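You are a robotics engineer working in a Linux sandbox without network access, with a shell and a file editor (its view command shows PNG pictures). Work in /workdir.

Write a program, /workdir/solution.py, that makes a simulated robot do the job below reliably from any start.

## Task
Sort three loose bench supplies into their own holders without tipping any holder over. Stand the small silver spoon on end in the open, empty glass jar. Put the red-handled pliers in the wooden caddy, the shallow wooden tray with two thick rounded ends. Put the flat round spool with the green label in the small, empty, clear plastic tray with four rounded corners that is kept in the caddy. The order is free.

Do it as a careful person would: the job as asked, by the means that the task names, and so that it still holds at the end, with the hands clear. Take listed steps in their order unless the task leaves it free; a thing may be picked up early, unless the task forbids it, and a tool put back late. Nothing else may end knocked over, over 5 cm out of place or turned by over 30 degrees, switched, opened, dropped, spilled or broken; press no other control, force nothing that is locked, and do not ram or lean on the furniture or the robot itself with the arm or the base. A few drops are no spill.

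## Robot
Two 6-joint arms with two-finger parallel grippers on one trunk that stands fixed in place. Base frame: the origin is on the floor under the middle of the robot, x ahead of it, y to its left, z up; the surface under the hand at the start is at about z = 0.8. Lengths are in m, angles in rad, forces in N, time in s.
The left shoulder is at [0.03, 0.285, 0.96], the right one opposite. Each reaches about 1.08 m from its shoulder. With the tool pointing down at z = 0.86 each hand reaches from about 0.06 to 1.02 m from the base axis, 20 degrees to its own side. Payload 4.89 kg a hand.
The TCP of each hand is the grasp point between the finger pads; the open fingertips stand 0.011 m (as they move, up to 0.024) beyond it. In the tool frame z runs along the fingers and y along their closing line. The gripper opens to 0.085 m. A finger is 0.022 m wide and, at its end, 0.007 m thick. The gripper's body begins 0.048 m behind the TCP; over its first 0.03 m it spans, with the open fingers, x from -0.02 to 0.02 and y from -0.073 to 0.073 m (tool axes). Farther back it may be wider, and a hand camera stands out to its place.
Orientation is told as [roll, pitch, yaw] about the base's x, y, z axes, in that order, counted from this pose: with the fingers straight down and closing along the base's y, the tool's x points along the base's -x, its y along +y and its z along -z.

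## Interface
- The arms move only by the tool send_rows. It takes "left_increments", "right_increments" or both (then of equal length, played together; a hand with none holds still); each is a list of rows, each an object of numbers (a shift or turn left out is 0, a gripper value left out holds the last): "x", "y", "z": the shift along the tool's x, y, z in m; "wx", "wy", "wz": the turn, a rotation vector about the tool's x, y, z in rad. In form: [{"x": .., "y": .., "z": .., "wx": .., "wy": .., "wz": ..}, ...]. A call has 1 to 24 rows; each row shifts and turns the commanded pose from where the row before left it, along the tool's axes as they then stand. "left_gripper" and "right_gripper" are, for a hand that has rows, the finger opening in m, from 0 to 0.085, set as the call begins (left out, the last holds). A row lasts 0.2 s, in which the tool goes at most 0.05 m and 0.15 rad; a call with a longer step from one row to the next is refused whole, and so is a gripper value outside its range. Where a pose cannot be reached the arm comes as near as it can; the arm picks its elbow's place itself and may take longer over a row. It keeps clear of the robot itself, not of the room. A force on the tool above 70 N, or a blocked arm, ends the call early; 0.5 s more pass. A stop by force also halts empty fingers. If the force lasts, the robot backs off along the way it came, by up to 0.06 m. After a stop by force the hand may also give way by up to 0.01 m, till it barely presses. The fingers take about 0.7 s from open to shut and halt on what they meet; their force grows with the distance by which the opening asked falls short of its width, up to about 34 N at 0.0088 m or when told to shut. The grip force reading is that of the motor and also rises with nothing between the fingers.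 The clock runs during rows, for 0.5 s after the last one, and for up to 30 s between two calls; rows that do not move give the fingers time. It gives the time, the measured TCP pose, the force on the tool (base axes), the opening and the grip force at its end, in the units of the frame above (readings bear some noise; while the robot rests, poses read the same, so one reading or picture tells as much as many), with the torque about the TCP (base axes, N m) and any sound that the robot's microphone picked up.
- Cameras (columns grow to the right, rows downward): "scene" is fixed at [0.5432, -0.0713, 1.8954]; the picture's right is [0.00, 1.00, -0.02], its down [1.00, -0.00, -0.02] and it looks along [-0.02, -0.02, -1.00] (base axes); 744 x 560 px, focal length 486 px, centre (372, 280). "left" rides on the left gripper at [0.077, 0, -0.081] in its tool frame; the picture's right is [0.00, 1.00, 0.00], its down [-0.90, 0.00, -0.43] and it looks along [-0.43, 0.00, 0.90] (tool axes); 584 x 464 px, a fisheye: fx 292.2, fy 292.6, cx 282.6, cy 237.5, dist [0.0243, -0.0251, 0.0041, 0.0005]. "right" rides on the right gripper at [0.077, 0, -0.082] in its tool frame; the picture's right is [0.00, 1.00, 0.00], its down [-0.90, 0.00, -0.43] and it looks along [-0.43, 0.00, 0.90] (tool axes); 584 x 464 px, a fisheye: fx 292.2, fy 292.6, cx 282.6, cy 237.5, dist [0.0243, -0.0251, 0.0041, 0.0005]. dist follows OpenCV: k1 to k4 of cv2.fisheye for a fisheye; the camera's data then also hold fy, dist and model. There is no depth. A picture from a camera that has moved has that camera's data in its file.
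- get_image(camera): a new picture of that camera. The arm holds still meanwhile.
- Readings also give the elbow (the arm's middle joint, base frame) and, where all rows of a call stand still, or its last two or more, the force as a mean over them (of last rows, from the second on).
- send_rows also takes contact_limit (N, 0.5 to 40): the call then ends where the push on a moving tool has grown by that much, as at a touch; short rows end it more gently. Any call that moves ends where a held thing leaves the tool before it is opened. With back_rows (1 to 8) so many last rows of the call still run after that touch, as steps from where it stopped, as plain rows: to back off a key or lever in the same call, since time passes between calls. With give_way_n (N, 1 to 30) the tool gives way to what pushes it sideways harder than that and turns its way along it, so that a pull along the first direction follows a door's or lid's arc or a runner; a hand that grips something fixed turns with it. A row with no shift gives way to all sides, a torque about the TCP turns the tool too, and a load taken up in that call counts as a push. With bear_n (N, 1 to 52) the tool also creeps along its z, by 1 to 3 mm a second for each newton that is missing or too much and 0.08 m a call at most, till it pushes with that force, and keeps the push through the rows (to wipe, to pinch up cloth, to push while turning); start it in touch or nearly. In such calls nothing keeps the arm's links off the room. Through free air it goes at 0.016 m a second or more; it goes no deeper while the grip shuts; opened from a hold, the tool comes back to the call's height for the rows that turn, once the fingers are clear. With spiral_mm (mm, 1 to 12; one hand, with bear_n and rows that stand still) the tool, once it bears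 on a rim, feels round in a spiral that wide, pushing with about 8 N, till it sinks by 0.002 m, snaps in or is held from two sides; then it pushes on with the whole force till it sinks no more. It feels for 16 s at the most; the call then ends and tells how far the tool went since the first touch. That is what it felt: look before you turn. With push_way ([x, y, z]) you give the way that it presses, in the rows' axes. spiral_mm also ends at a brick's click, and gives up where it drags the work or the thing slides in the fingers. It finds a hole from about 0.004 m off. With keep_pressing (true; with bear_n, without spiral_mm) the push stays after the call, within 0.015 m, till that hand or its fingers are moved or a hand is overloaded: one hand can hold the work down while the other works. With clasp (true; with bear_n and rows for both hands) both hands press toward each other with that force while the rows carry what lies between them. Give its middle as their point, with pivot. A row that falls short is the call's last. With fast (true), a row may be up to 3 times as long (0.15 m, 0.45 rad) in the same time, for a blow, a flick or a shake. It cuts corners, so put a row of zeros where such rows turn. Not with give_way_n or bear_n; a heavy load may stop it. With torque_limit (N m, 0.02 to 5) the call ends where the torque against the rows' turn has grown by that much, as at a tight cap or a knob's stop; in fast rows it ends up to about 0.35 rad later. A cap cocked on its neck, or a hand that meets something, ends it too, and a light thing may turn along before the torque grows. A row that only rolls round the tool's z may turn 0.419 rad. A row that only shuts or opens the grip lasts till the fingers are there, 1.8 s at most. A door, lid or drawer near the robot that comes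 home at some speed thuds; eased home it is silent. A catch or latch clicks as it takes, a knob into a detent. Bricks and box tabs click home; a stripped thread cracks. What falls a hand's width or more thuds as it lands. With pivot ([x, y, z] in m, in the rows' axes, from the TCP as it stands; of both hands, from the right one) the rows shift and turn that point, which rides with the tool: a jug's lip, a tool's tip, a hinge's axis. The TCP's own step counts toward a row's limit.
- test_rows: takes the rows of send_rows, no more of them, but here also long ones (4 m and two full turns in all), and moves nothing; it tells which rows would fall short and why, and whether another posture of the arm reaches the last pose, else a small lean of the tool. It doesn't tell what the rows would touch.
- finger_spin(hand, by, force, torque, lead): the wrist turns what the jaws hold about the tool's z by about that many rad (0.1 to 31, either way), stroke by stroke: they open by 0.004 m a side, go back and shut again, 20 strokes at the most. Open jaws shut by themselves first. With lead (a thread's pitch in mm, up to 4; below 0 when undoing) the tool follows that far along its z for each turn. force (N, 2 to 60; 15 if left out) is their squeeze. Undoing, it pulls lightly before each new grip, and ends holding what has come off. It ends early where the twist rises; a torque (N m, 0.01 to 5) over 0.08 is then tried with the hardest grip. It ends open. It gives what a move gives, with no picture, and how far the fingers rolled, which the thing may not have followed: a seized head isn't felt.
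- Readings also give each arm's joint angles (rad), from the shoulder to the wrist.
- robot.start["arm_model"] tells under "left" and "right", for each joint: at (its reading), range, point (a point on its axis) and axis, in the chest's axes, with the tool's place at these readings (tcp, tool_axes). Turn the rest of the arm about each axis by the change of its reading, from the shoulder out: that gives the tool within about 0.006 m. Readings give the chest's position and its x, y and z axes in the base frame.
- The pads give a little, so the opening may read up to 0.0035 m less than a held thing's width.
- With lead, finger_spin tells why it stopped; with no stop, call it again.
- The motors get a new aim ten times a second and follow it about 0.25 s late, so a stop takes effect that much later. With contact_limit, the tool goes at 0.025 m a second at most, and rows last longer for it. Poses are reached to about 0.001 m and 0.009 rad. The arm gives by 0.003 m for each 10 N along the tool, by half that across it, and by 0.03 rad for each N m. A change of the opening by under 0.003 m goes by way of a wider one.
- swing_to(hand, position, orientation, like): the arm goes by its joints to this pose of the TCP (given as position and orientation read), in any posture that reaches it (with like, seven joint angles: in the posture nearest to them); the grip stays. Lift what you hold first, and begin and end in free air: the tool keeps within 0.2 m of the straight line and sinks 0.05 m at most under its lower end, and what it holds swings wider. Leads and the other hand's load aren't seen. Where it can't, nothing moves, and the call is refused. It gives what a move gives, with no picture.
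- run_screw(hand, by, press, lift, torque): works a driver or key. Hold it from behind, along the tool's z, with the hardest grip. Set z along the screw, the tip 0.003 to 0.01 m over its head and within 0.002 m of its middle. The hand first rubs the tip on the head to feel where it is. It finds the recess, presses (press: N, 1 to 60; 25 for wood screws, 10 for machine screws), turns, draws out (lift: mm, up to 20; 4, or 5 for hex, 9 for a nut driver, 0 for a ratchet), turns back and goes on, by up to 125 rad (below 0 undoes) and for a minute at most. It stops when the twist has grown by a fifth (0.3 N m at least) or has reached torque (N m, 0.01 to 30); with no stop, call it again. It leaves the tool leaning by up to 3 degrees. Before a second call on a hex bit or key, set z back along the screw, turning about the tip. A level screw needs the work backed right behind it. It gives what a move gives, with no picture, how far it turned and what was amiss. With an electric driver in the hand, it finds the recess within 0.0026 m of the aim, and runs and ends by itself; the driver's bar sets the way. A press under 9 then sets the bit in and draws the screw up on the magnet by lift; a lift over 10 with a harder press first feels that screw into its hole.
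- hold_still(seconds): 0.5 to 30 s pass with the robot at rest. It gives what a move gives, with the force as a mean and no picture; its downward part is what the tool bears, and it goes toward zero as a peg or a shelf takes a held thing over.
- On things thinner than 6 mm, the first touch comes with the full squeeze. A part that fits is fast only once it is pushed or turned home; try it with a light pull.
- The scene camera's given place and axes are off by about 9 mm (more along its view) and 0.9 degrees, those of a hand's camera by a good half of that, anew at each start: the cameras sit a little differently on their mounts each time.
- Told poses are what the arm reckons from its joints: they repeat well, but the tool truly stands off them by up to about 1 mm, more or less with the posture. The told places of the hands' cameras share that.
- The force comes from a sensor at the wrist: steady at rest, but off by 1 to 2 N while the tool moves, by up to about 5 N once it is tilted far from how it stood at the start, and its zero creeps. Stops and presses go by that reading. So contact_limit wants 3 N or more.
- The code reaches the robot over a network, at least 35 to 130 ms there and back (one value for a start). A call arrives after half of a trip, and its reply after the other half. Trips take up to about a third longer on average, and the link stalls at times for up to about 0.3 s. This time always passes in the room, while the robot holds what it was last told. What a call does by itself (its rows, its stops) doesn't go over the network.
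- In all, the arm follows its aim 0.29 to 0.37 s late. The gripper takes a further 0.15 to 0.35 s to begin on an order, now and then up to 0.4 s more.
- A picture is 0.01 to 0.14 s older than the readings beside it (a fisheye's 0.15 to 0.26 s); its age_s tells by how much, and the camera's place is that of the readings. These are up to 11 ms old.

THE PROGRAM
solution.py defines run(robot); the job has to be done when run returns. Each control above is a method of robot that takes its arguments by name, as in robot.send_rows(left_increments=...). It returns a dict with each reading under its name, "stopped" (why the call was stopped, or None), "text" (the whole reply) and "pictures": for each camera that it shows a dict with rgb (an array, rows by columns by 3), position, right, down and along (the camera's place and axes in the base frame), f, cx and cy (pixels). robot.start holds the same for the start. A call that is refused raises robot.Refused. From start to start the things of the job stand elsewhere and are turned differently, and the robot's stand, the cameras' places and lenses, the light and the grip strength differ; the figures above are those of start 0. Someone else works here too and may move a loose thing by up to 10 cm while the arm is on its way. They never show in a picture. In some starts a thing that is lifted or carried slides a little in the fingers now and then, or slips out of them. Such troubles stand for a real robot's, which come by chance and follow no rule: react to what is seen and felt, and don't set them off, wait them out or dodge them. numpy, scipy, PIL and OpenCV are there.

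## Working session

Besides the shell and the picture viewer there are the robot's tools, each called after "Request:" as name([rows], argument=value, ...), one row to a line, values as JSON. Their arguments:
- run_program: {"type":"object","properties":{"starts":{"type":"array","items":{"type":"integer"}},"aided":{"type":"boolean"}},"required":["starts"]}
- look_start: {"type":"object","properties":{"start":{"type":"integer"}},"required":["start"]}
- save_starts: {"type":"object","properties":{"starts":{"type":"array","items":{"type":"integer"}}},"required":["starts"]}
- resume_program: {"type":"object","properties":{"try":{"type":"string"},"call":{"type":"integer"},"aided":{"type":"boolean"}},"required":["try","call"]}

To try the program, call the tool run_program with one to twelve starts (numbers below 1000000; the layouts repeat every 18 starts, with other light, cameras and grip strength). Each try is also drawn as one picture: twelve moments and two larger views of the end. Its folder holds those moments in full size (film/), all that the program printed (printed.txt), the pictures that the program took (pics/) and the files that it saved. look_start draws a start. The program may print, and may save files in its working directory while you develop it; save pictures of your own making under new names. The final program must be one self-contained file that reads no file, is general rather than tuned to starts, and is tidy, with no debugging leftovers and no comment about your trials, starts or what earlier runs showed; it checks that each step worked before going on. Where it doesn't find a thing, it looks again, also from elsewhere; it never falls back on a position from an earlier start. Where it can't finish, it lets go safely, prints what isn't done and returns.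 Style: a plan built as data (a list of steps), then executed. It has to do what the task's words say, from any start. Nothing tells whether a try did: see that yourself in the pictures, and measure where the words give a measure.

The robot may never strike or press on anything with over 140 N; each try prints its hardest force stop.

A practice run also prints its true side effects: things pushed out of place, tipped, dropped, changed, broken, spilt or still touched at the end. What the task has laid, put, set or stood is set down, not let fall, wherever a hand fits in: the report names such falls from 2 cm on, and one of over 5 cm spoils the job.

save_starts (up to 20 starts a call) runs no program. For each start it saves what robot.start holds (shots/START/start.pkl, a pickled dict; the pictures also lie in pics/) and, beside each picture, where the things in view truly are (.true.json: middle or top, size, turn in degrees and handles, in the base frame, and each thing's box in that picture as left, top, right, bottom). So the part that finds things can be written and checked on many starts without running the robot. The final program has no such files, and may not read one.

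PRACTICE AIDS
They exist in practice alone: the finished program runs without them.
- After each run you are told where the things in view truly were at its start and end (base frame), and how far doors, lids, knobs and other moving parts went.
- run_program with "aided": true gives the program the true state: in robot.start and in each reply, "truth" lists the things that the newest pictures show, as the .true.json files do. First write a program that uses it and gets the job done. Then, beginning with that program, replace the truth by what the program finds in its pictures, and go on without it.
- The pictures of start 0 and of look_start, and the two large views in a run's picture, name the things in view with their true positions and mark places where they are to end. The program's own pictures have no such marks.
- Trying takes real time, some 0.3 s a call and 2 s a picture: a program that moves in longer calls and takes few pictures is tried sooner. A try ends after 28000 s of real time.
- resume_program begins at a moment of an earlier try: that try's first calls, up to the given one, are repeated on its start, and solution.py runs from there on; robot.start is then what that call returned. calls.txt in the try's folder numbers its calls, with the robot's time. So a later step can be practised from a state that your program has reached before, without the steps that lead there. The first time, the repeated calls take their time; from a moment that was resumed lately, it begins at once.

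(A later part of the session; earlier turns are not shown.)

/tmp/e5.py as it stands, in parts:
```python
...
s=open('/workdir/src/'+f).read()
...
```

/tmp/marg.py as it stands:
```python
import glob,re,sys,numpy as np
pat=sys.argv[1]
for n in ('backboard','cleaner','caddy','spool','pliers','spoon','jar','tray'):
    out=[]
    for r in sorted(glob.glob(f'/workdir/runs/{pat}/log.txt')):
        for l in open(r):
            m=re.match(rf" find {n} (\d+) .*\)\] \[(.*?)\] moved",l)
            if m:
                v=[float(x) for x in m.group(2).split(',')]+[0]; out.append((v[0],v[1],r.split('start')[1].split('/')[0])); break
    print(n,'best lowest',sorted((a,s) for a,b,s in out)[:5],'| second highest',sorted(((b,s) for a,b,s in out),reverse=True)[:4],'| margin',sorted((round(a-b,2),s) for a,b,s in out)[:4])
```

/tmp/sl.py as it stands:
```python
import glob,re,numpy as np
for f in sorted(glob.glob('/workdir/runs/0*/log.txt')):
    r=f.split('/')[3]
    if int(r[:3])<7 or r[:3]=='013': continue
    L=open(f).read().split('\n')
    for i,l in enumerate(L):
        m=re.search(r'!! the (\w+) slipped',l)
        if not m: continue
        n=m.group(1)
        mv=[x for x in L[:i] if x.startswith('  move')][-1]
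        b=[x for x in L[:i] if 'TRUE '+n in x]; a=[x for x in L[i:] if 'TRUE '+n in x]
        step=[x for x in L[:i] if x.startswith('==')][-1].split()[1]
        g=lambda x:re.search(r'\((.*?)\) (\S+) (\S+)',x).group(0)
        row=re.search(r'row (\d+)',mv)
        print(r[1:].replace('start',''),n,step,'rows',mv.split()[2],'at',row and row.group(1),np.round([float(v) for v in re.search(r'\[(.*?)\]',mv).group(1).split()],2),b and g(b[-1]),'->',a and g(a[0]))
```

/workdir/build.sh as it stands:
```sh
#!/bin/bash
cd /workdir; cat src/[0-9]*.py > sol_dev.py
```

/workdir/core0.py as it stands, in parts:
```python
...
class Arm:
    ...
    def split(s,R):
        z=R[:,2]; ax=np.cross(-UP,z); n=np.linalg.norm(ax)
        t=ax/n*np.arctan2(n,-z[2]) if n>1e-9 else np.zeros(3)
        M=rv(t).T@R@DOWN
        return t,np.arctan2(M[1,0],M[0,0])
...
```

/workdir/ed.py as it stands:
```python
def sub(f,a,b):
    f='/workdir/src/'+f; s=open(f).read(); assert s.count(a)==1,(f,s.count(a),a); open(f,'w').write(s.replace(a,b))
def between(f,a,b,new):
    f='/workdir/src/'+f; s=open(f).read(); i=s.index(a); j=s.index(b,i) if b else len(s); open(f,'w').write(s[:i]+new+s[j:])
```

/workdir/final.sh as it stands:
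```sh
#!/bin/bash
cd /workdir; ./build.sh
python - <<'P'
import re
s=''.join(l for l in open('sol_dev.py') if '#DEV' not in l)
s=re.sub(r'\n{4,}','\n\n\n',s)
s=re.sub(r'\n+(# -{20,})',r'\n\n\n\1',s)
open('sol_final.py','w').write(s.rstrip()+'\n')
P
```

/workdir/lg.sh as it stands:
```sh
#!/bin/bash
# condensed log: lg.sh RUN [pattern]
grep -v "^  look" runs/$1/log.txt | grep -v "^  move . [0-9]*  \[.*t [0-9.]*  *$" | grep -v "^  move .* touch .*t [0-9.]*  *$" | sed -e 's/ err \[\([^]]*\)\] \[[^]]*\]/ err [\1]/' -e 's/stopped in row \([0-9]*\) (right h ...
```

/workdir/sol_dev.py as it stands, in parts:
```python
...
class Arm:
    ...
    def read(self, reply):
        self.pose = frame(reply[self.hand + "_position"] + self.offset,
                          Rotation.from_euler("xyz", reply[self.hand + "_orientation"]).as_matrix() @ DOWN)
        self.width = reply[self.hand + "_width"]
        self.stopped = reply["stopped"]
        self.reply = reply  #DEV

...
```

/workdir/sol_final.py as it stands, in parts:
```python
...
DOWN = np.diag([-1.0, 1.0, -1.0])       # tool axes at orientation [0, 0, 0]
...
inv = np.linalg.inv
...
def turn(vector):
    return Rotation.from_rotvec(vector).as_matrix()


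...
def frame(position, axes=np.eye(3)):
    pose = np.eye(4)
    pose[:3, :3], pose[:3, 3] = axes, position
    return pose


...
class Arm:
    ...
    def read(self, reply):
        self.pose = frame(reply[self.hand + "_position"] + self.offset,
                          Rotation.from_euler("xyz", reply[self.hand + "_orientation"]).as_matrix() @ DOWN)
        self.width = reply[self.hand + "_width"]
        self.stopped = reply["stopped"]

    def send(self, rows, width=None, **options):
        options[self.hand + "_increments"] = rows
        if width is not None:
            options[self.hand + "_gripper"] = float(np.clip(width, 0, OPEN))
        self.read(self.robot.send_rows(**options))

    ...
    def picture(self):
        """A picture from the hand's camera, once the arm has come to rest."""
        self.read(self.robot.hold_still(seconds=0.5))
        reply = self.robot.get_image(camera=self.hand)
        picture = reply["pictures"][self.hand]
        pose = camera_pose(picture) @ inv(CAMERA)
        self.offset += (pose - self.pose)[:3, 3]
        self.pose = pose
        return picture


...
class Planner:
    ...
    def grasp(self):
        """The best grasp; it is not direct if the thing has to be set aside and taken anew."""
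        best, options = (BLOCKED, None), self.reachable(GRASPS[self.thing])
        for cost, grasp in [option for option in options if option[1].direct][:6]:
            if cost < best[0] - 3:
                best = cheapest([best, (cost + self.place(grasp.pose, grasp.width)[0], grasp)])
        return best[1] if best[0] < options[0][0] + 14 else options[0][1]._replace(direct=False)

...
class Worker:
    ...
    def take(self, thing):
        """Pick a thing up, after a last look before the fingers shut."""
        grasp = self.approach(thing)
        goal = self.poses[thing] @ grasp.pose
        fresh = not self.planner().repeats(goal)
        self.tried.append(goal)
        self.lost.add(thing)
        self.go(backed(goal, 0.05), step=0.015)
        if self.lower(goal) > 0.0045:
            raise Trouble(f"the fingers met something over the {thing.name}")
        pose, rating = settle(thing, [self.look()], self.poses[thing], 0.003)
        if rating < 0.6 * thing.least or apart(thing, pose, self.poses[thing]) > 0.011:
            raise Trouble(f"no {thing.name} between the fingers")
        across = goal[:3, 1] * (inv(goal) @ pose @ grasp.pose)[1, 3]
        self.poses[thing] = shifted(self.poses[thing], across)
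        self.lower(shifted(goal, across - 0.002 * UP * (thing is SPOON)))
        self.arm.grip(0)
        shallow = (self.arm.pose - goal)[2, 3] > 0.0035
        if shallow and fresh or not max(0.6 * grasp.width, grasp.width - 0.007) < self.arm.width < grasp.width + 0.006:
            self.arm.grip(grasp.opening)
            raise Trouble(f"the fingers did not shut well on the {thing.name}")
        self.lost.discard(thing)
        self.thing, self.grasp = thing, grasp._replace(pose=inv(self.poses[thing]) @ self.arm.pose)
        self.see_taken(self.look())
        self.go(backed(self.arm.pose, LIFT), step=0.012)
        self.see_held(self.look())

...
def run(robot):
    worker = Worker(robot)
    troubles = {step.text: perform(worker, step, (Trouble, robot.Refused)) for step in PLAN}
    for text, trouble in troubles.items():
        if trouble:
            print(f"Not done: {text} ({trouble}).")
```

View /workdir/runs/017_start66/film.png

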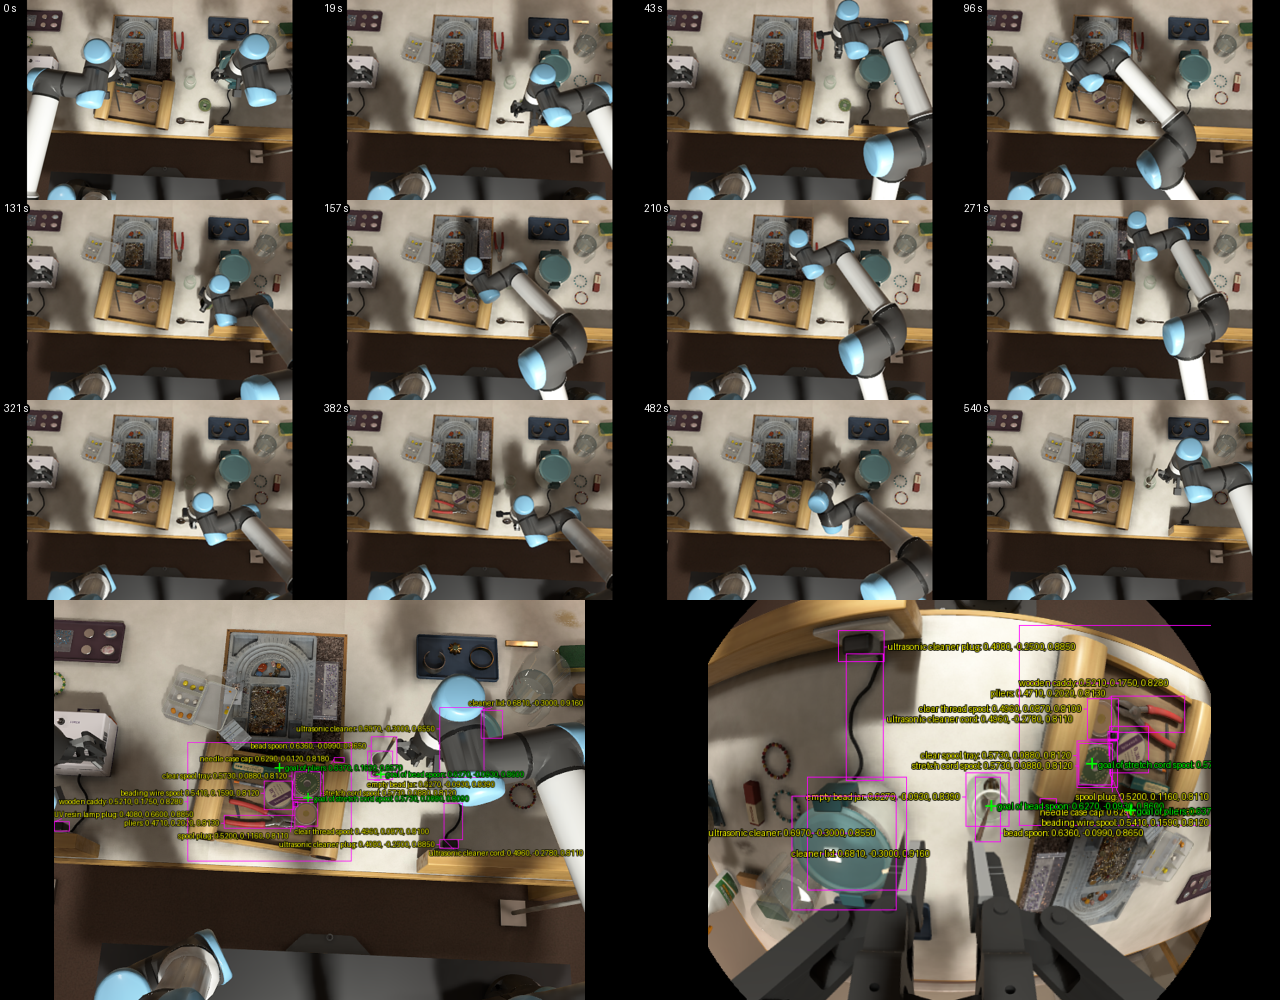

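```bash
cd /workdir && python /tmp/sl.py | grep "^17" | cut -c1-170; ./lg.sh 017_start63 | sed -n "/== fetch .'spoon/,\$p" | grep -v "grasp options\|propped \[\]\|bottom\|rise\|place" | cut -c1-135 | head -90
```

```text
17_63 spoon fetch rows 5 at None [ 0.43 -0.11  0.87] (0.434, -0.107, 0.807) 97.0 0 -> (0.436, -0.116, 0.807) 97.0 18
17_63 spoon carry rows 22 at 10 [ 0.56 -0.11  0.95] (0.568, -0.083, 0.851) -113.0 4 -> (0.614, -0.041, 0.832) -146.0 31
17_63 spoon fetch rows 4 at None [ 0.63 -0.05  0.87] (0.614, -0.042, 0.833) -144.0 37 -> (0.625, -0.038, 0.834) -140.0 33
17_65 spoon fetch rows 5 at 5 [ 0.54 -0.21  0.87] [] -> (0.494, -0.228, 0.807) -164.0 0
17_66 pliers lay_pliers rows 19 at 11 [0.68 0.07 0.9 ] (0.833, -0.027, 0.854) -179.0 1 -> (0.768, 0.003, 0.811) -177.0 6
17_66 pliers lay_pliers rows 1 at None [0.47 0.2  0.88] (0.465, 0.203, 0.864) -96.0 16 -> (0.471, 0.202, 0.813) -95.0 2
17_66 spoon fetch rows 4 at None [ 0.43 -0.09  0.87] (0.431, -0.1, 0.807) 91.0 4 -> (0.429, -0.112, 0.807) 91.0 13
17_66 spoon fetch rows 4 at None [ 0.43 -0.12  0.87] (0.431, -0.13, 0.807) 91.0 0 -> (0.432, -0.13, 0.807) 91.0 1
17_68 spoon carry rows 41 at 14 [ 0.61 -0.14  0.96] (0.479, -0.16, 0.853) 92.0 11 -> (0.596, -0.219, 0.808) 94.0 176
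17_69 spool carry rows 14 at 9 [ 0.64 -0.18  0.91] (0.622, -0.272, 0.853) -20.0 0 -> (0.63, -0.23, 0.806) -31.0 0
17_69 spoon fetch rows 4 at None [ 0.58 -0.2   0.87] (0.547, -0.19, 0.807) 170.0 0 -> (0.574, -0.192, 0.807) 172.0 18
== fetch ['spoon', 'jar']
 grasp spoon 8.8 [-7.7 0 25.3] [180 2 -0.] 0.024 False
 find spoon 1 [(0.51, '[432.4 -108.7 800.] [0 0 97.5]')] [0.51, 0.46, 0.28, 0.25, 0.25, 0.16, 0.04, 0.03] moved 1.9
 move r 2 touch [0.4336 -0.1165 0.8248] err [0.1 0 1.6] w 0.0237 F [-0.4, 0.3, 0.4] t 277.3 TOUCH
 grip 0 -> 0.0071 36.8 F [-1.2, 0.0, 2.2] t 278.6 
 TRUE spoon (0.434, -0.107, 0.807) 97.0 0 (0.8, 0.814) in tool [10 1 18.]
 taken [0.1 0.7 0.] [0 0 -1.8]
 grip 0.02 -> 0.02 0.0 F [-0.2, 0.3, -0.3] t 283.1 
!! the spoon slipped out of the fingers
== fetch ['spoon', 'jar']
 TRUE spoon (0.436, -0.116, 0.807) 97.0 18 (0.796, 0.819) in tool [18 -9 144.]
 find spoon 2 [(0.46, '[436.2 -117.2 800.] [0 0 96.7]')] [0.46, 0.17, 0.16, 0.11, 0.08, 0.03, -0.08] moved 11.5
 grasp spoon 10.5 [-16.6 0 27.] [180 16 -0.] 0.024 False
 find spoon 1 [(0.52, '[435.8 -116.4 800.] [0 0 95.5]')] [0.52, 0.48, 0.3, 0.27, 0.22, 0.22, 0.15, 0.15] moved 1.9
 move r 2 touch [0.4385 -0.1333 0.8262] err [-0.4 -0.1 1.3] w 0.0239 F [-0.4, -0.2, 0.7] t 316.1 TOUCH
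 grip 0 -> 0.0071 37.5 F [0.1, -0.6, 3.0] t 317.6 
 TRUE spoon (0.436, -0.115, 0.808) 100.0 25 (0.795, 0.82) in tool [23 -1 14.]
 taken [0.8 0.8 0.] [0 0 2.]
 TRUE spoon (0.433, -0.103, 0.856) 106.0 91 (0.835, 0.876) in tool [22 -2 11.]
 held spoon 0.12 0.26 change [4.6 -1 2.4] [1.1 -3.5 0.1]
 aside [551.8 -96.3 800.] [0 0 -135.5]
 TRUE spoon (0.558, -0.094, 0.849) -128.0 90 (0.833, 0.864) in tool [20 -2 12.]
 held spoon 0.15 0.21 change [2.9 0.1 -0.1] [0.5 -1.9 -0.2]
 move r 5 touch [0.5672 -0.083 0.8269] err [-0.3 -0.2 2.8] w 0.0028 F [-0.3, 0.6, 0.7] t 334.9 TOUCH
 grip 0.0178 -> 0.0179 0.1 F [-0.4, 0.1, -0.4] t 336.2 
 grasp spoon 0.7 [-21.8 0 27.1] [180 -19 -0.] 0.024 True
 TRUE spoon (0.561, -0.097, 0.807) -112.0 5 (0.799, 0.815) in tool [9 -7 94.]
 find spoon 1 [(0.49, '[561.6 -98.8 800.] [0 0 -113.2]')] [0.49, 0.32, 0.31, 0.24, 0.24, 0.21, 0.19, 0.11] moved 36.6
 grasp spoon 0.7 [-21.8 0 27.1] [180 -19 -0.] 0.024 True
 find spoon 1 [(0.51, '[561.6 -98.5 800.] [0 0 -113.3]')] [0.51, 0.44, 0.25, 0.22, 0.19, 0.18, 0.17, 0.1] moved 0.4
 grip 0 -> 0.0071 37.3 F [1.0, -0.4, 3.2] t 370.8 
 TRUE spoon (0.563, -0.098, 0.807) -113.0 4 (0.799, 0.815) in tool [13 -1 25.]
 taken [-0.8 0.4 0.] [0 0 -0.6]
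 TRUE spoon (0.568, -0.083, 0.851) -113.0 4 (0.843, 0.859) in tool [13 0 25.]
 held spoon 0.51 0.56 change [-1.9 0.3 8.7] [-1.8 4.5 -0.2]
== carry ['spoon', 'jar']
 move r 22 [0.5636 -0.1126 0.954] err [32.7 125.8 0.2] w 0.0 F [-0.3, -0.2, -0.4] t 380.6 LEFT row 10
 grip 0.02 -> 0.02 0.1 F [-0.2, -0.2, -0.1] t 381.9 
!! the spoon slipped out of the fingers
== fetch ['spoon', 'jar']
 TRUE spoon (0.614, -0.041, 0.832) -146.0 31 (0.791, 0.874) in tool [-70 41 94.]
 find spoon 2 [(0.35, '[625.3 -50.1 800.] [0 0 -159.2]')] [0.35, 0.22, 0.22, 0.16, 0.15, 0.09] moved 115.5
 grasp spoon 15.2 [6.1 3 28.5] [172 15 0.] 0.018 False
 find spoon 1 [(0.43, '[613.7 -35.9 800.] [0 0 -138.8]')] [0.43, 0.43, 0.38, 0.28, 0.25, 0.2, 0.19, 0.17] moved 42.4
 grasp spoon 18.8 [4 8.2 28.1] [158 0 -0.] 0.018 False
 find spoon 1 [(0.4, '[608.7 -34.9 800.] [0 0 -130.6]')] [0.4, 0.38, 0.36, 0.28, 0.22, 0.2, -0.08, -0.08] moved 14.2
 grasp spoon 18.5 [9.4 5.7 32.4] [-165 -30 180.] 0.018 False
 find spoon 1 [(0.37, '[610.6 -39.4 800.] [0 0 -137.]')] [0.37, 0.21, 0.2, 0.17, 0.03, -0.08, -0.08, -0.09] moved 12.1
 grasp spoon 12.3 [12.2 0.3 27.2] [180 -26 -176.] 0.024 False
 find spoon 1 [(0.46, '[620.9 -39.2 800.] [0 0 -146.9]')] [0.46, 0.42, 0.22, 0.15, 0.13, -0.08, -0.08] moved 20.0
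!! could not keep the spoon in sight
== fetch ['spoon', 'jar']
 grasp spoon 18.8 [4 8.2 31.1] [158 0 -0.] 0.018 False
 find spoon 1 [(0.4, '[611.6 -33.4 800.] [0 0 -133.]')] [0.4, 0.37, 0.36, 0.28, 0.22, 0.22, 0.03, -0.08] moved 27.2
 grasp spoon 18.8 [4 8.2 28.1] [158 0 -0.] 0.018 False
 find spoon 1 [(0.39, '[607.9 -33.1 800.] [0 0 -129.7]')] [0.39, 0.35, 0.33, 0.27, 0.26, 0.13, 0.12, -0.08] moved 7.2
 grip 0 -> 0.0069 34.7 F [0.3, 0.5, 0.0] t 474.7 
 TRUE spoon (0.614, -0.042, 0.833) -144.0 37 (0.79, 0.877) in tool [-1 0 -6.]
 taken [-2.1 0.9 0.] [0 0 0.8]
 grip 0.02 -> 0.02 0.0 F [0.0, 1.3, -0.8] t 478.9 
!! the spoon slipped out of the fingers
== fetch ['spoon', 'jar']
 TRUE spoon (0.625, -0.038, 0.834) -140.0 33 (0.791, 0.878) in tool [21 3 117.]
 propped [(0.36, '[630 -32.8 807.6] [-13.3 9.7 -140.4]')]
 find spoon 2 [(0.32, '[630 -32.8 807.6] [-13.3 9.7 -140.4]')] [0.32, 0.32, 0.22, 0.22, 0.21, 0.2, 0.1, -0.08] moved 23.8
 grasp spoon 16.0 [7.3 -0.1 25.8] [180 -5 8.] 0.024 False
 find spoon 1 [(0.43, '[629.9 -33.9 807.3] [-13.1 9.9 -139.3]')] [0.43, 0.39, 0.36, 0.29, 0.25, 0.22, 0.19, -0.08] moved 2.3
 grip 0 -> 0.0055 35.1 F [-0.7, 0.4, -0.6] t 512.0 
 TRUE spoon (0.627, -0.041, 0.834) -139.0 37 (0.79, 0.879) in tool [-5 0 -4.]
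 taken [-0.6 2 0.] [0 0 3.8]
 TRUE spoon (0.63, -0.051, 0.881) -139.0 37 (0.836, 0.925) in tool [-5 0 -5.]
 held spoon 0.37 0.4 change [0.7 -1.3 5.5] [-6.2 -0.7 0.2]
 aside [701.2 -91.5 800.] [0 0 -140.3]
 TRUE spoon (0.698, -0.091, 0.868) -139.0 21 (0.837, 0.899) in tool [-5 1 -5.]
 held spoon 0.33 0.48 change [1.7 -2.1 4.8] [-1.2 -5.1 2.3]
 move r 5 touch [0.6957 -0.0958 0.8247] err [0.4 0.6 2.6] w 0.0055 F [-1.0, -0.2, 0.4] t 526.3 TOUCH
 grip 0.0205 -> 0.0207 0.1 F [-0.2, 0.3, 0.7] t 527.6 
 grasp spoon 0.7 [-21.8 0 27.1] [180 -19 -0.] 0.024 True
 TRUE spoon (0.701, -0.083, 0.807) -137.0 18 (0.796, 0.819) in tool [10 6 94.]
 find spoon 1 [(0.49, '[704.9 -82.7 800.] [0 0 -138.1]')] [0.49, 0.44, 0.23, 0.2, 0.17, 0.07, 0.05, -0.08] moved 10.6
 grip 0 -> 0.0076 37.9 F [-0.1, 0.7, 4.9] t 550.2 
 TRUE spoon (0.704, -0.086, 0.807) -140.0 5 (0.799, 0.816) in tool [14 1 26.]
 taken [-0.5 0.3 -0.] [0 0 -0.6]
 TRUE spoon (0.715, -0.076, 0.851) -140.0 5 (0.843, 0.859) in tool [13 1 25.]
 held spoon 0.39 0.4 change [0.1 -0.1 -0.4] [-0.1 -0.8 -0.5]
== carry ['spoon', 'jar']
 TRUE spoon (0.525, -0.23, 0.924) 129.0 29 (0.884, 0.965) in tool [15 1 26.]
 held spoon 0.31 0.31 change [0.2 0 -1.] [-0.1 -1.2 -0.1]
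 find jar 1 [(0.5, '[563.8 -198.8 800.] [0 0 0.]')] [0.5, 0.46, 0.2, 0.15, 0.14] moved 1.4
== stand_spoon ['spoon', 'jar']
```

```bash
cd /workdir && python /tmp/marg.py '017_*' | tr -d "'" | cut -c1-220; for r in runs/017_*; do echo -n "${r#runs/} "; grep -h " find jar" $r/log.txt | sed -e 's/  */ /g' -e 's/\[ /[/g' | sed -E "s/ find jar ([0-9]+) \[\(([0-9.]+), '\[([-0-9.]+) ([-0-9.]+)[^']*'\)\] \[([^]]*)\].*/n\1 (\3,\4) \5/" | tr '\n' '|' | cut -c1-150; done; grep -c "cannot be put\|no grasp\|met something" runs/017_*/printed.txt | grep -v ":0"; ./lg.sh 017_start67 | sed -n "/== fetch .'spool/,/== fetch .'spoon/p" | grep -v "grasp options\|propped \[\]" | cut -c1-125 | sed -n '12,75p'
```

```text
backboard best lowest [(0.33, 62), (0.35, 68), (0.36, 69), (0.38, 60), (0.38, 63)] | second highest [(0.18, 66), (0.17, 65), (0.16, 61), (0.16, 59)] | margin [(0.18, 62), (0.23, 65), (0.24, 59), (0.24, 61)]
cleaner best lowest [(0.21, 63), (0.22, 60), (0.22, 70), (0.23, 59), (0.23, 61)] | second highest [(0.11, 68), (0.1, 67), (0.1, 60), (0.09, 63)] | margin [(0.12, 60), (0.12, 63), (0.13, 68), (0.14, 67)]
caddy best lowest [(0.4, 62), (0.4, 69), (0.41, 67), (0.42, 59), (0.42, 63)] | second highest [(0.29, 59), (0.28, 64), (0.26, 63), (0.25, 66)] | margin [(0.13, 59), (0.16, 63), (0.16, 64), (0.17, 67)]
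spool best lowest [(0.35, 62), (0.36, 67), (0.38, 69), (0.39, 61), (0.39, 70)] | second highest [(0.06, 66), (0.05, 69), (0.05, 67), (0.05, 65)] | margin [(0.3, 62), (0.31, 67), (0.33, 69), (0.35, 61)]
pliers best lowest [(0.41, 70), (0.42, 69), (0.45, 65), (0.46, 59), (0.46, 64)] | second highest [(0.27, 66), (0.27, 64), (0.26, 70), (0.25, 68)] | margin [(0.15, 70), (0.19, 64), (0.21, 69), (0.22, 60)]
spoon best lowest [(0.37, 70), (0.39, 62), (0.39, 64), (0.41, 63), (0.42, 67)] | second highest [(0.25, 65), (0.25, 62), (0.23, 69), (0.23, 64)] | margin [(0.14, 62), (0.15, 70), (0.16, 64), (0.2, 63)]
jar best lowest [(0.22, 70), (0.32, 59), (0.33, 61), (0.34, 60), (0.34, 64)] | second highest [(0.18, 63), (0.17, 69), (0.17, 61), (0.16, 70)] | margin [(0.06, 70), (0.16, 61), (0.19, 59), (0.19, 63)]
tray best lowest [(0.19, 67), (0.25, 64), (0.25, 65), (0.26, 62), (0.27, 66)] | second highest [(0.15, 69), (0.15, 66), (0.15, 63), (0.15, 60)] | margin [(0.09, 67), (0.11, 64), (0.12, 62), (0.12, 65)]
017_start59 n16 (596.4,-101.7) 0.32, 0.13, 0.11|n1 (597.1,-101.6) 0.44, 0.4, 0.17, 0.17, 0.1|
017_start60 n16 (646.4,-159.1) 0.34, 0.14, 0.13, 0.07|n1 (647.5,-159.) 0.52, 0.48, 0.15, 0.13, 0.13|
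017_start61 n16 (569.8,-135.6) 0.33, 0.17, 0.16, 0.14|n1 (568.8,-133.6) 0.52, 0.47, 0.15, 0.14, 0.12|
017_start62 n16 (787.8,-228.6) 0.36, 0.16, 0.16, 0.14|n1 (787.8,-228.) 0.39, 0.35, 0.16, 0.14, 0.08|
017_start63 n16 (562.3,-198.6) 0.37, 0.18, 0.17, 0.13|n1 (563.8,-198.8) 0.5, 0.46, 0.2, 0.15, 0.14|
017_start64 n16 (612.3,-164.) 0.34, 0.08, 0.08|n1 (613.4,-164.1) 0.5, 0.46, 0.23, 0.18, 0.17|
017_start65 n16 (660.7,-222.6) 0.36, 0.13, 0.11|n1 (660.4,-222.3) 0.4, 0.36, 0.13, 0.11, 0.11|
017_start66 n16 (626.4,-92.) 0.41, 0.1, 0.1|n1 (626.1,-92.3) 0.51, 0.47, 0.16, 0.15, 0.15|
017_start67 n16 (775.7,-208.9) 0.47, 0.11, 0.08|n1 (775.6,-208.6) 0.46, 0.42, 0.15, 0.14, 0.1|
017_start68 n16 (697.7,-128.6) 0.4, 0.16, 0.14, 0.11|n1 (699.,-128.9) 0.45, 0.41, 0.15, 0.15, 0.13|
017_start69 n16 (790.9,-197.2) 0.43, 0.17, 0.08|n1 (792.5,-197.6) 0.42, 0.38, 0.31, 0.14, 0.12|
017_start70 n16 (497.5,-142.5) 0.22, 0.16, 0.04|n14 (498.6,-141.6) 0.39, 0.25, 0.19, 0.15|n1 (499.,-142.5) 0.5, 0.46, 0.16, 0.14, 0.11|
 bottom 0.61 [-0.2 -0.6 0.] [0 0 0.]
 grip 0 -> 0.0636 38.4 F [0.1, -0.1, -0.5] t 142.0 
 rise 0.0002
 TRUE spool (0.648, -0.133, 0.806) 121.0 0 (0.8, 0.812) in tool [-1 0 17.]
 taken [-0.4 -0.3 0.] [0 0 0.]
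 TRUE spool (0.647, -0.133, 0.854) 121.0 0 (0.848, 0.859) in tool [-1 1 17.]
 held spool 0.61 0.62 change [-0.2 0.4 -0.2] [0.9 1.2 -0.]
== carry ['spool', 'tray']
 place [621.2 36.8 860.] [0 0 -118.]
 TRUE spool (0.656, -0.018, 0.883) 3.0 0 (0.877, 0.889) in tool [1 0 17.]
 held spool 0.54 0.59 change [0 0.5 -0.5] [0.4 0.9 -0.]
 find tray 1 [(0.5, '[622.7 37.1 805.] [0 0 83.5]')] [0.5, 0.46, 0.27, 0.18, 0.17] moved 1.7
== seat_spool ['spool', 'tray']
 place [622.7 37.1 860.] [0 0 -116.]
 TRUE spool (0.622, 0.038, 0.835) 5.0 1 (0.829, 0.842) in tool [1 1 17.]
 held spool 0.66 0.69 change [0.2 -0.5 1.] [0.8 -0.1 0.]
 under tray 0.21
 TRUE spool (0.622, 0.038, 0.821) 4.0 1 (0.815, 0.827) in tool [1 0 17.]
 held spool 0.63 0.67 change [-0.1 -0.9 1.2] [-0.4 0.1 0.]
 depth [-0.0045 -0.0033 -0.0029 0.] [-0.1 0.6 -3.1] [-0.1 0.3 -0.1]
 grip 0.0681 -> 0.0683 0.1 F [0.2, 0.0, -0.2] t 167.0 
 TRUE spool (0.622, 0.038, 0.812) 4.0 0 (0.806, 0.818) in tool [2 0 26.]
 seated 0.63 [0.3 -0.7 -0.9] [-0.9 1.3 -0.]
 seated 0.7 [0.1 -0.9 0.7] [-0.6 1.5 -0.]
 check spool [622.1 36.7 806.7] [-0.6 1.5 -0.] True
== fetch ['pliers', 'caddy']
 grasp pliers 7.2 [-43.6 0.2 23.4] [180 -20 -6.] 0.072 True
 find pliers 1 [(0.56, '[1022.9 -72.9 800.] [0 0 5.4]')] [0.56, 0.52, 0.24, 0.22, 0.19] moved 3.5
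 bottom 0.51 [-1.6 0 0.] [0 0 0.]
 grip 0 -> 0.0547 38.6 F [-1.9, 4.4, 10.0] t 203.0 
 rise 0.005
 grip 0.072 -> 0.0721 0.1 F [-0.4, 1.1, 0.0] t 205.2 
!! the fingers did not shut well on the pliers
== fetch ['pliers', 'caddy']
 TRUE pliers (1.024, -0.078, 0.808) 4.0 1 (0.798, 0.817) in tool [-2 -5 200.]
 find pliers 2 [(0.53, '[1027.1 -71.2 800.] [0 0 3.4]')] [0.53, 0.28, 0.25, 0.24] moved 5.6
 grasp pliers 6.0 [-23.8 0.4 23.8] [180 -30 -6.] 0.071 True
 find pliers 1 [(0.51, '[1023.3 -71.5 800.] [0 0 3.7]')] [0.51, 0.47, 0.23, 0.19, 0.19] moved 4.0
 bottom 0.49 [-1.2 -0.2 0.] [0 0 0.2]
 grip 0 -> 0.0537 38.5 F [-0.9, 0.6, 0.2] t 248.1 
 rise 0.0003
 TRUE pliers (1.024, -0.077, 0.808) 4.0 1 (0.798, 0.817) in tool [12 3 25.]
 taken [0 0.4 0.] [0 0 -0.4]
 TRUE pliers (1.0, -0.076, 0.849) 4.0 1 (0.84, 0.858) in tool [12 4 26.]
 held pliers 0.44 0.46 change [-0.1 0.3 -0.3] [0.1 -1.9 -0.2]
== lay_pliers ['pliers', 'caddy']
 place [517.8 122 805.] [0 0 -106.6]
 TRUE pliers (0.512, 0.128, 0.86) -106.0 1 (0.851, 0.87) in tool [12 6 26.]
 under caddy 0.28
 held pliers 0.49 0.5 change [0.2 0 -0.6] [-0.1 -0.7 0.2]
 move r 10 touch [0.5249 0.1449 0.8303] err [0.7 -0.3 3.2] w 0.0537 F [1.6, -0.1, -3.9] t 268.6 TOUCH
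 grip 0.0637 -> 0.0643 0.0 F [1.3, 0.2, -2.0] t 269.8 
 TRUE pliers (0.511, 0.126, 0.813) -106.0 1 (0.804, 0.822) in tool [19 8 138.]
 TRUE spool (0.624, 0.036, 0.812) 3.0 0 (0.806, 0.818) in tool [15 -137 138.]
 TRUE tray (0.625, 0.036, 0.812) 82.0 0 (0.805, 0.818) in tool [14 -137 138.]
 rating 0.49 [-5.5 51.7 8.] [0.5 0.4 170.5]
 check pliers [518.4 124.5 808.] [0.5 0.4 -106.1] True
== fetch ['spoon', 'jar']
```

```bash
cd /workdir && cat > /tmp/sh.py <<'E'
import glob,re
for f in sorted(glob.glob('/workdir/runs/01[12367]_*/log.txt')):
    L=open(f).read().split('\n')
    for i,l in enumerate(L):
        m=re.match(r' rise (\S+)',l)
        if m and float(m.group(1))>0.002:
            g=[x for x in L[:i] if x.startswith(' grasp ') and 'options' not in x][-1]
            nxt=[x for x in L[i:] if x.startswith('!!') or x.startswith(' check') or x.startswith(' aside')][0]
            print(f.split('/')[3],m.group(1),re.sub(' +',' ',g)[7:70],'|',re.sub(' +',' ',L[i-1])[1:52],'->',nxt[:36])
E
python /tmp/sh.py
```

```text
011_start31 0.0045 pliers 7.2 [-43.6 0.2 23.4] [180. -20. -6.] 0.072 True | grip 0 -> 0.0551 37.1 F [-4.5, 0.5, 10.0] t 186.1  -> !! the fingers did not shut well on 
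013_start36 0.0037 pliers 16.2 [34. 5.5 29.8] [165. 0. -0.] 0.042 False | grip 0 -> 0.0 27.0 F [-1.5, -1.8, 7.7] t 123.2  -> !! the fingers did not shut well on 
013_start36 0.0033 pliers 16.2 [34. 5.5 29.8] [165. 0. -0.] 0.042 False | grip 0 -> 0.0 32.7 F [-0.6, -2.3, 5.2] t 149.1  -> !! the fingers did not shut well on 
013_start36 0.0033 pliers 16.2 [34. 5.5 29.8] [165. 0. -0.] 0.042 False | grip 0 -> 0.0 32.3 F [-1.3, -2.4, 5.0] t 176.1  -> !! the fingers did not shut well on 
013_start36 0.0036 pliers 16.2 [34. 5.5 29.8] [165. 0. -0.] 0.042 False | grip 0 -> 0.0 31.6 F [-1.0, -1.5, 4.5] t 201.7  -> !! the fingers did not shut well on 
013_start36 0.0035 pliers 16.2 [34. 5.5 29.8] [165. 0. -0.] 0.042 False | grip 0 -> 0.0 32.5 F [-0.9, -1.6, 4.7] t 227.8  -> !! the fingers did not shut well on 
013_start36 0.003 pliers 16.2 [34. 5.5 29.8] [165. 0. -0.] 0.042 False | grip 0 -> 0.0 32.3 F [-0.5, -1.8, 4.2] t 253.8  -> !! the fingers did not shut well on 
013_start36 0.0034 pliers 16.2 [34. 5.5 29.8] [165. 0. -0.] 0.042 False | grip 0 -> 0.0 33.7 F [-1.4, -2.1, 5.9] t 279.9  -> !! the fingers did not shut well on 
013_start36 0.0036 pliers 16.2 [34. 5.5 29.8] [165. 0. -0.] 0.042 False | grip 0 -> 0.0 28.0 F [1.0, -0.7, 1.5] t 305.6 stopp -> !! the fingers did not shut well on 
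013_start36 0.0031 pliers 16.2 [34. 5.5 29.8] [165. 0. -0.] 0.042 False | grip 0 -> 0.0 32.0 F [-1.8, -2.0, 6.5] t 524.1  -> !! the fingers did not shut well on 
013_start36 0.0035 pliers 16.8 [35.9 5.5 31.6] [165. 15. -0.] 0.042 False | grip 0 -> 0.0 32.5 F [-2.8, -4.1, 4.4] t 551.5  -> !! the fingers did not shut well on 
013_start36 0.0032 pliers 16.8 [35.9 5.5 31.6] [165. 15. -0.] 0.042 False | grip 0 -> 0.0 32.4 F [-1.2, -3.4, 4.6] t 578.0  -> !! the fingers did not shut well on 
013_start36 0.0035 pliers 16.2 [34. 5.5 29.8] [165. 0. -0.] 0.042 False | grip 0 -> 0.0 32.0 F [-0.8, 0.0, 1.1] t 604.6 stopp -> !! the fingers did not shut well on 
013_start36 0.0031 pliers 16.2 [34. 5.5 29.8] [165. 0. -0.] 0.042 False | grip 0 -> 0.0 32.0 F [-2.1, -2.2, 3.9] t 632.2  -> !! the fingers did not shut well on 
013_start36 0.0036 pliers 16.2 [34. 5.5 29.8] [165. 0. -0.] 0.042 False | grip 0 -> 0.0 33.7 F [-1.3, -0.6, 0.6] t 659.6 stop -> !! the fingers did not shut well on 
013_start36 0.004 pliers 16.2 [34. 5.5 29.8] [165. 0. -0.] 0.042 False | grip 0 -> 0.0 33.8 F [-0.9, -2.1, 5.3] t 687.9  -> !! the fingers did not shut well on 
013_start36 0.0032 pliers 16.8 [35.9 5.5 31.6] [165. 15. -0.] 0.042 False | grip 0 -> 0.0 31.9 F [-0.4, -2.8, 2.4] t 717.0  -> !! the fingers did not shut well on 
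013_start39 0.0067 pliers 16.2 [34. 5.5 29.8] [165. 0. -0.] 0.042 False | grip 0 -> 0.014 30.0 F [-0.7, -3.5, 10.6] t 125.5  -> !! the fingers did not shut well on 
013_start39 0.0061 pliers 19.2 [35.2 5.4 29.8] [165. 0. -12.] 0.042 False | grip 0 -> 0.0149 30.0 F [-1.7, -0.8, 9.8] t 176.5  -> !! the fingers did not shut well on 
013_start39 0.0057 pliers 19.2 [35.2 5.4 29.8] [165. 0. -12.] 0.042 False | grip 0 -> 0.012 29.6 F [-4.4, -1.5, 8.4] t 206.0  -> !! the fingers did not shut well on 
013_start39 0.0066 pliers 16.2 [34. 5.5 29.8] [165. 0. -0.] 0.042 False | grip 0 -> 0.014 30.0 F [0.1, -3.2, 10.4] t 235.4  -> !! the fingers did not shut well on 
013_start39 0.0071 pliers 16.2 [34. 5.5 29.8] [165. 0. -0.] 0.042 False | grip 0 -> 0.0132 30.5 F [0.2, -1.3, 9.0] t 264.7  -> !! the fingers did not shut well on 
013_start39 0.0067 pliers 16.2 [34. 5.5 29.8] [165. 0. -0.] 0.042 False | grip 0 -> 0.0149 30.3 F [-2.0, -2.4, 9.4] t 323.2  -> !! the fingers did not shut well on 
013_start39 0.0059 pliers 16.8 [35.9 5.5 31.6] [165. 15. -0.] 0.042 False | grip 0 -> 0.0104 29.4 F [-2.1, -4.9, 9.0] t 591.9  -> !! the fingers did not shut well on 
013_start39 0.0058 pliers 16.8 [35.9 5.5 31.6] [165. 15. -0.] 0.042 False | grip 0 -> 0.0104 29.6 F [-2.0, -6.4, 9.0] t 618.6  -> !! the fingers did not shut well on 
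013_start39 0.0058 pliers 21.4 [37.9 6.5 31.3] [165. 30. 12.] 0.042 False | grip 0 -> 0.0 20.4 F [2.6, -2.2, 4.5] t 646.0  -> !! the fingers did not shut well on 
013_start39 0.0055 pliers 18.5 [39.1 -5.5 31.3] [-165. 30. 0.] 0.042 False | grip 0 -> 0.0 20.2 F [-1.3, 1.6, 7.4] t 673.9  -> !! the fingers did not shut well on 
013_start39 0.0056 pliers 18.5 [39.1 5.5 31.3] [165. 30. -0.] 0.042 False | grip 0 -> 0.0 19.4 F [1.4, -5.4, 7.0] t 700.5  -> !! the fingers did not shut well on 
013_start39 0.0057 pliers 21.4 [37.9 6.5 31.3] [165. 30. 12.] 0.042 False | grip 0 -> 0.0 19.7 F [1.6, -3.4, 4.2] t 727.4  -> !! the fingers did not shut well on 
013_start39 0.0057 pliers 18.5 [39.1 5.5 31.3] [165. 30. -0.] 0.042 False | grip 0 -> 0.0 20.7 F [3.1, -4.9, 7.9] t 753.5  -> !! the fingers did not shut well on 
013_start42 0.0046 pliers 16.2 [34. 5.5 29.8] [-165. 0. 180.] 0.042 False | grip 0 -> 0.0187 20.7 F [-2.3, -0.9, 7.0] t 118.9  -> !! the fingers did not shut well on 
016_start49 0.0064 pliers 5.2 [-21.7 -0.2 23.6] [ 180. 20. -174.] 0.071 True | grip 0 -> 0.0531 23.1 F [-0.8, -0.2, 10.3] t 228.0  -> !! the fingers did not shut well on 
016_start49 0.0068 pliers 7.2 [-43.6 0.2 23.4] [180. -20. -6.] 0.072 True | grip 0 -> 0.0551 22.4 F [-2.0, -0.6, 10.7] t 262.7  -> !! the fingers did not shut well on 
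017_start66 0.0055 pliers 0.0 [ 2. 0. 21.7] [180. 0. -0.] 0.068 True | grip 0 -> 0.0499 41.8 F [-2.0, 5.1, 12.6] t 246.6  -> !! the fingers did not shut well on 
017_start66 0.0063 pliers 0.0 [ 2. 0. 21.7] [180. 0. -0.] 0.068 True | grip 0 -> 0.0496 41.6 F [0.8, 1.4, 9.0] t 283.6  -> !! the pliers slipped out of the fin
017_start67 0.005 pliers 7.2 [-43.6 0.2 23.4] [180. -20. -6.] 0.072 True | grip 0 -> 0.0547 38.6 F [-1.9, 4.4, 10.0] t 203.0  -> !! the fingers did not shut well on 
```

```bash
cd /workdir && python - <<'E'
from ed import *
sub('80_work.py','''        self.thing, self.grasp = thing, grasp._replace(pose=inv(self.poses[thing]) @ self.arm.pose)
''','''        self.thing = thing
        self.grasp = grasp._replace(pose=inv(self.poses[thing]) @ self.arm.pose, direct=grasp.direct and not shallow)
''')
E
./final.sh; awk 'length>120' sol_final.py; cat > /tmp/mock.py <<'E'
import sys,pickle,numpy as np,time
sys.path.insert(0,'/workdir')
import sol_final as S
from scipy.spatial.transform import Rotation
class Robot:
    class Refused(Exception): pass
    def __init__(s):
        s.start=pickle.load(open('/workdir/shots/3/start.pkl','rb')); s.n=0; s.low=9
        s.pose={h:S.frame(s.start[h+'_position'],Rotation.from_euler('xyz',s.start[h+'_orientation']).as_matrix()@S.DOWN) for h in('left','right')}; s.w={'left':.085,'right':.085}
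    def reply(s):
        s.n+=1; r={'stopped':None}
        for h,p in s.pose.items():
            r[h+'_position']=p[:3,3].copy(); r[h+'_orientation']=Rotation.from_matrix(p[:3,:3]@S.DOWN.T).as_euler('xyz'); r[h+'_width']=s.w[h]
        return r
    def send_rows(s,**k):
        for h in s.pose:
            for row in k.get(h+'_increments',[]):
                s.pose[h]=s.pose[h]@S.frame([row.get(a,0) for a in 'xyz'],S.turn([row.get('w'+a,0) for a in 'xyz'])); s.low=min(s.low,s.pose[h][2,3])
            s.w[h]=k.get(h+'_gripper',s.w[h])
        return s.reply()
    def hold_still(s,seconds): return s.reply()
    def get_image(s,camera):
        p=dict(s.start['pictures'][camera]); c=s.pose[camera]@S.CAMERA
        p.update(rgb=np.uint8(np.random.default_rng(s.n).normal(150,3,p['rgb'].shape)),position=c[:3,3],right=c[:3,0],down=c[:3,1],along=c[:3,2])
        return dict(s.reply(),pictures={camera:p})
r=Robot(); t=time.time(); S.run(r); print(r.n,'calls',round(time.time()-t),'s lowest',r.low)
E
cd /tmp && timeout 570 python mock.py 2>&1 | tail -30
```

```text
survey the bench: the views share too few features to calibrate the camera
survey the bench: the views share too few features to calibrate the camera
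find the jar, so as to keep clear of it: no jar in sight
look into the caddy: no caddy in sight
put the spool in the clear tray: no caddy in sight
put the pliers in the caddy: no caddy in sight
stand the spoon in the jar: no jar in sight
put the spool in the clear tray: no caddy in sight
put the pliers in the caddy: no caddy in sight
stand the spoon in the jar: no jar in sight
Not done: survey the bench (the views share too few features to calibrate the camera).
Not done: find the jar, so as to keep clear of it (no jar in sight).
Not done: look into the caddy (no caddy in sight).
Not done: put the spool in the clear tray (no caddy in sight).
Not done: put the pliers in the caddy (no caddy in sight).
Not done: stand the spoon in the jar (no jar in sight).
819 calls 112 s lowest 0.9213738605890546
```

```bash
cd /workdir && ./final.sh && cp sol_final.py solution.py && python -c "import solution" && wc -l solution.py && grep -n -i "DEV\|dbg\|truth\|open(\|pickle\|trial\|start [0-9]" solution.py; python -m pyflakes solution.py 2>&1 | head -3; md5sum solution.py; tail -58 solution.py
```

```text
1622 solution.py
python3.13: No module named pyflakes
f9f672b33479451bc85917cc2fc09146  solution.py
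    votes = 0
    for view in views:
        colours, clear = view.sample(apply(caddy, points), view.logs)
        warmth = blend(colours, 1, 0, -1)
        votes = votes + clear * np.where(warmth < 0.62 * np.median(warmth[clear]), 1, -1)
    return points[ndimage.binary_opening(votes > 0, np.ones((2, 2)))] - 0.003 * UP


# ---------------------------------------------------------------- the plan

Step = collections.namedtuple("Step", "text actions check things attempts")

SORTING = [
    Step("put the spool in the clear tray",
         [Worker.fetch, Worker.carry, Worker.seat_spool], Worker.check_spool, (SPOOL, TRAY), 8),
    Step("put the pliers in the caddy",
         [Worker.fetch, Worker.lay_pliers], Worker.check_pliers, (PLIERS, CADDY), 8),
    Step("stand the spoon in the jar",
         [Worker.fetch, Worker.carry, Worker.stand_spoon], Worker.check_spoon, (SPOON, JAR), 8),
]
PLAN = [
    Step("survey the bench", [Worker.survey_bench], None, (), 2),
    Step("find the jar, so as to keep clear of it", [Worker.locate], None, (JAR,), 2),
    Step("look into the caddy", [Worker.survey_caddy], None, (), 2),
    *SORTING,
    *SORTING,       # the second time, what is in its holder is only checked
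    Step("take the hand away", [Worker.withdraw], None, (), 2),
]


def perform(worker, step, faults):
    """Go through a step's actions, from the first again if one fails; gives the last trouble, or None."""
    trouble = None
    for _ in range(step.attempts):
        try:
            for action in [] if (worker.placed - {worker.thing}).intersection(step.things) else step.actions:
                action(worker, *step.things)
            if step.check:
                step.check(worker, *step.things)
            return None
        except faults as error:
            trouble = error
            print(f"{step.text}: {error}")
            with contextlib.suppress(*faults):
                worker.regain()
            if isinstance(error, DeadEnd):
                break
    with contextlib.suppress(*faults):
        worker.set_aside()
    return trouble


def run(robot):
    worker = Worker(robot)
    troubles = {step.text: perform(worker, step, (Trouble, robot.Refused)) for step in PLAN}
    for text, trouble in troubles.items():
        if trouble:
            print(f"Not done: {text} ({trouble}).")
```

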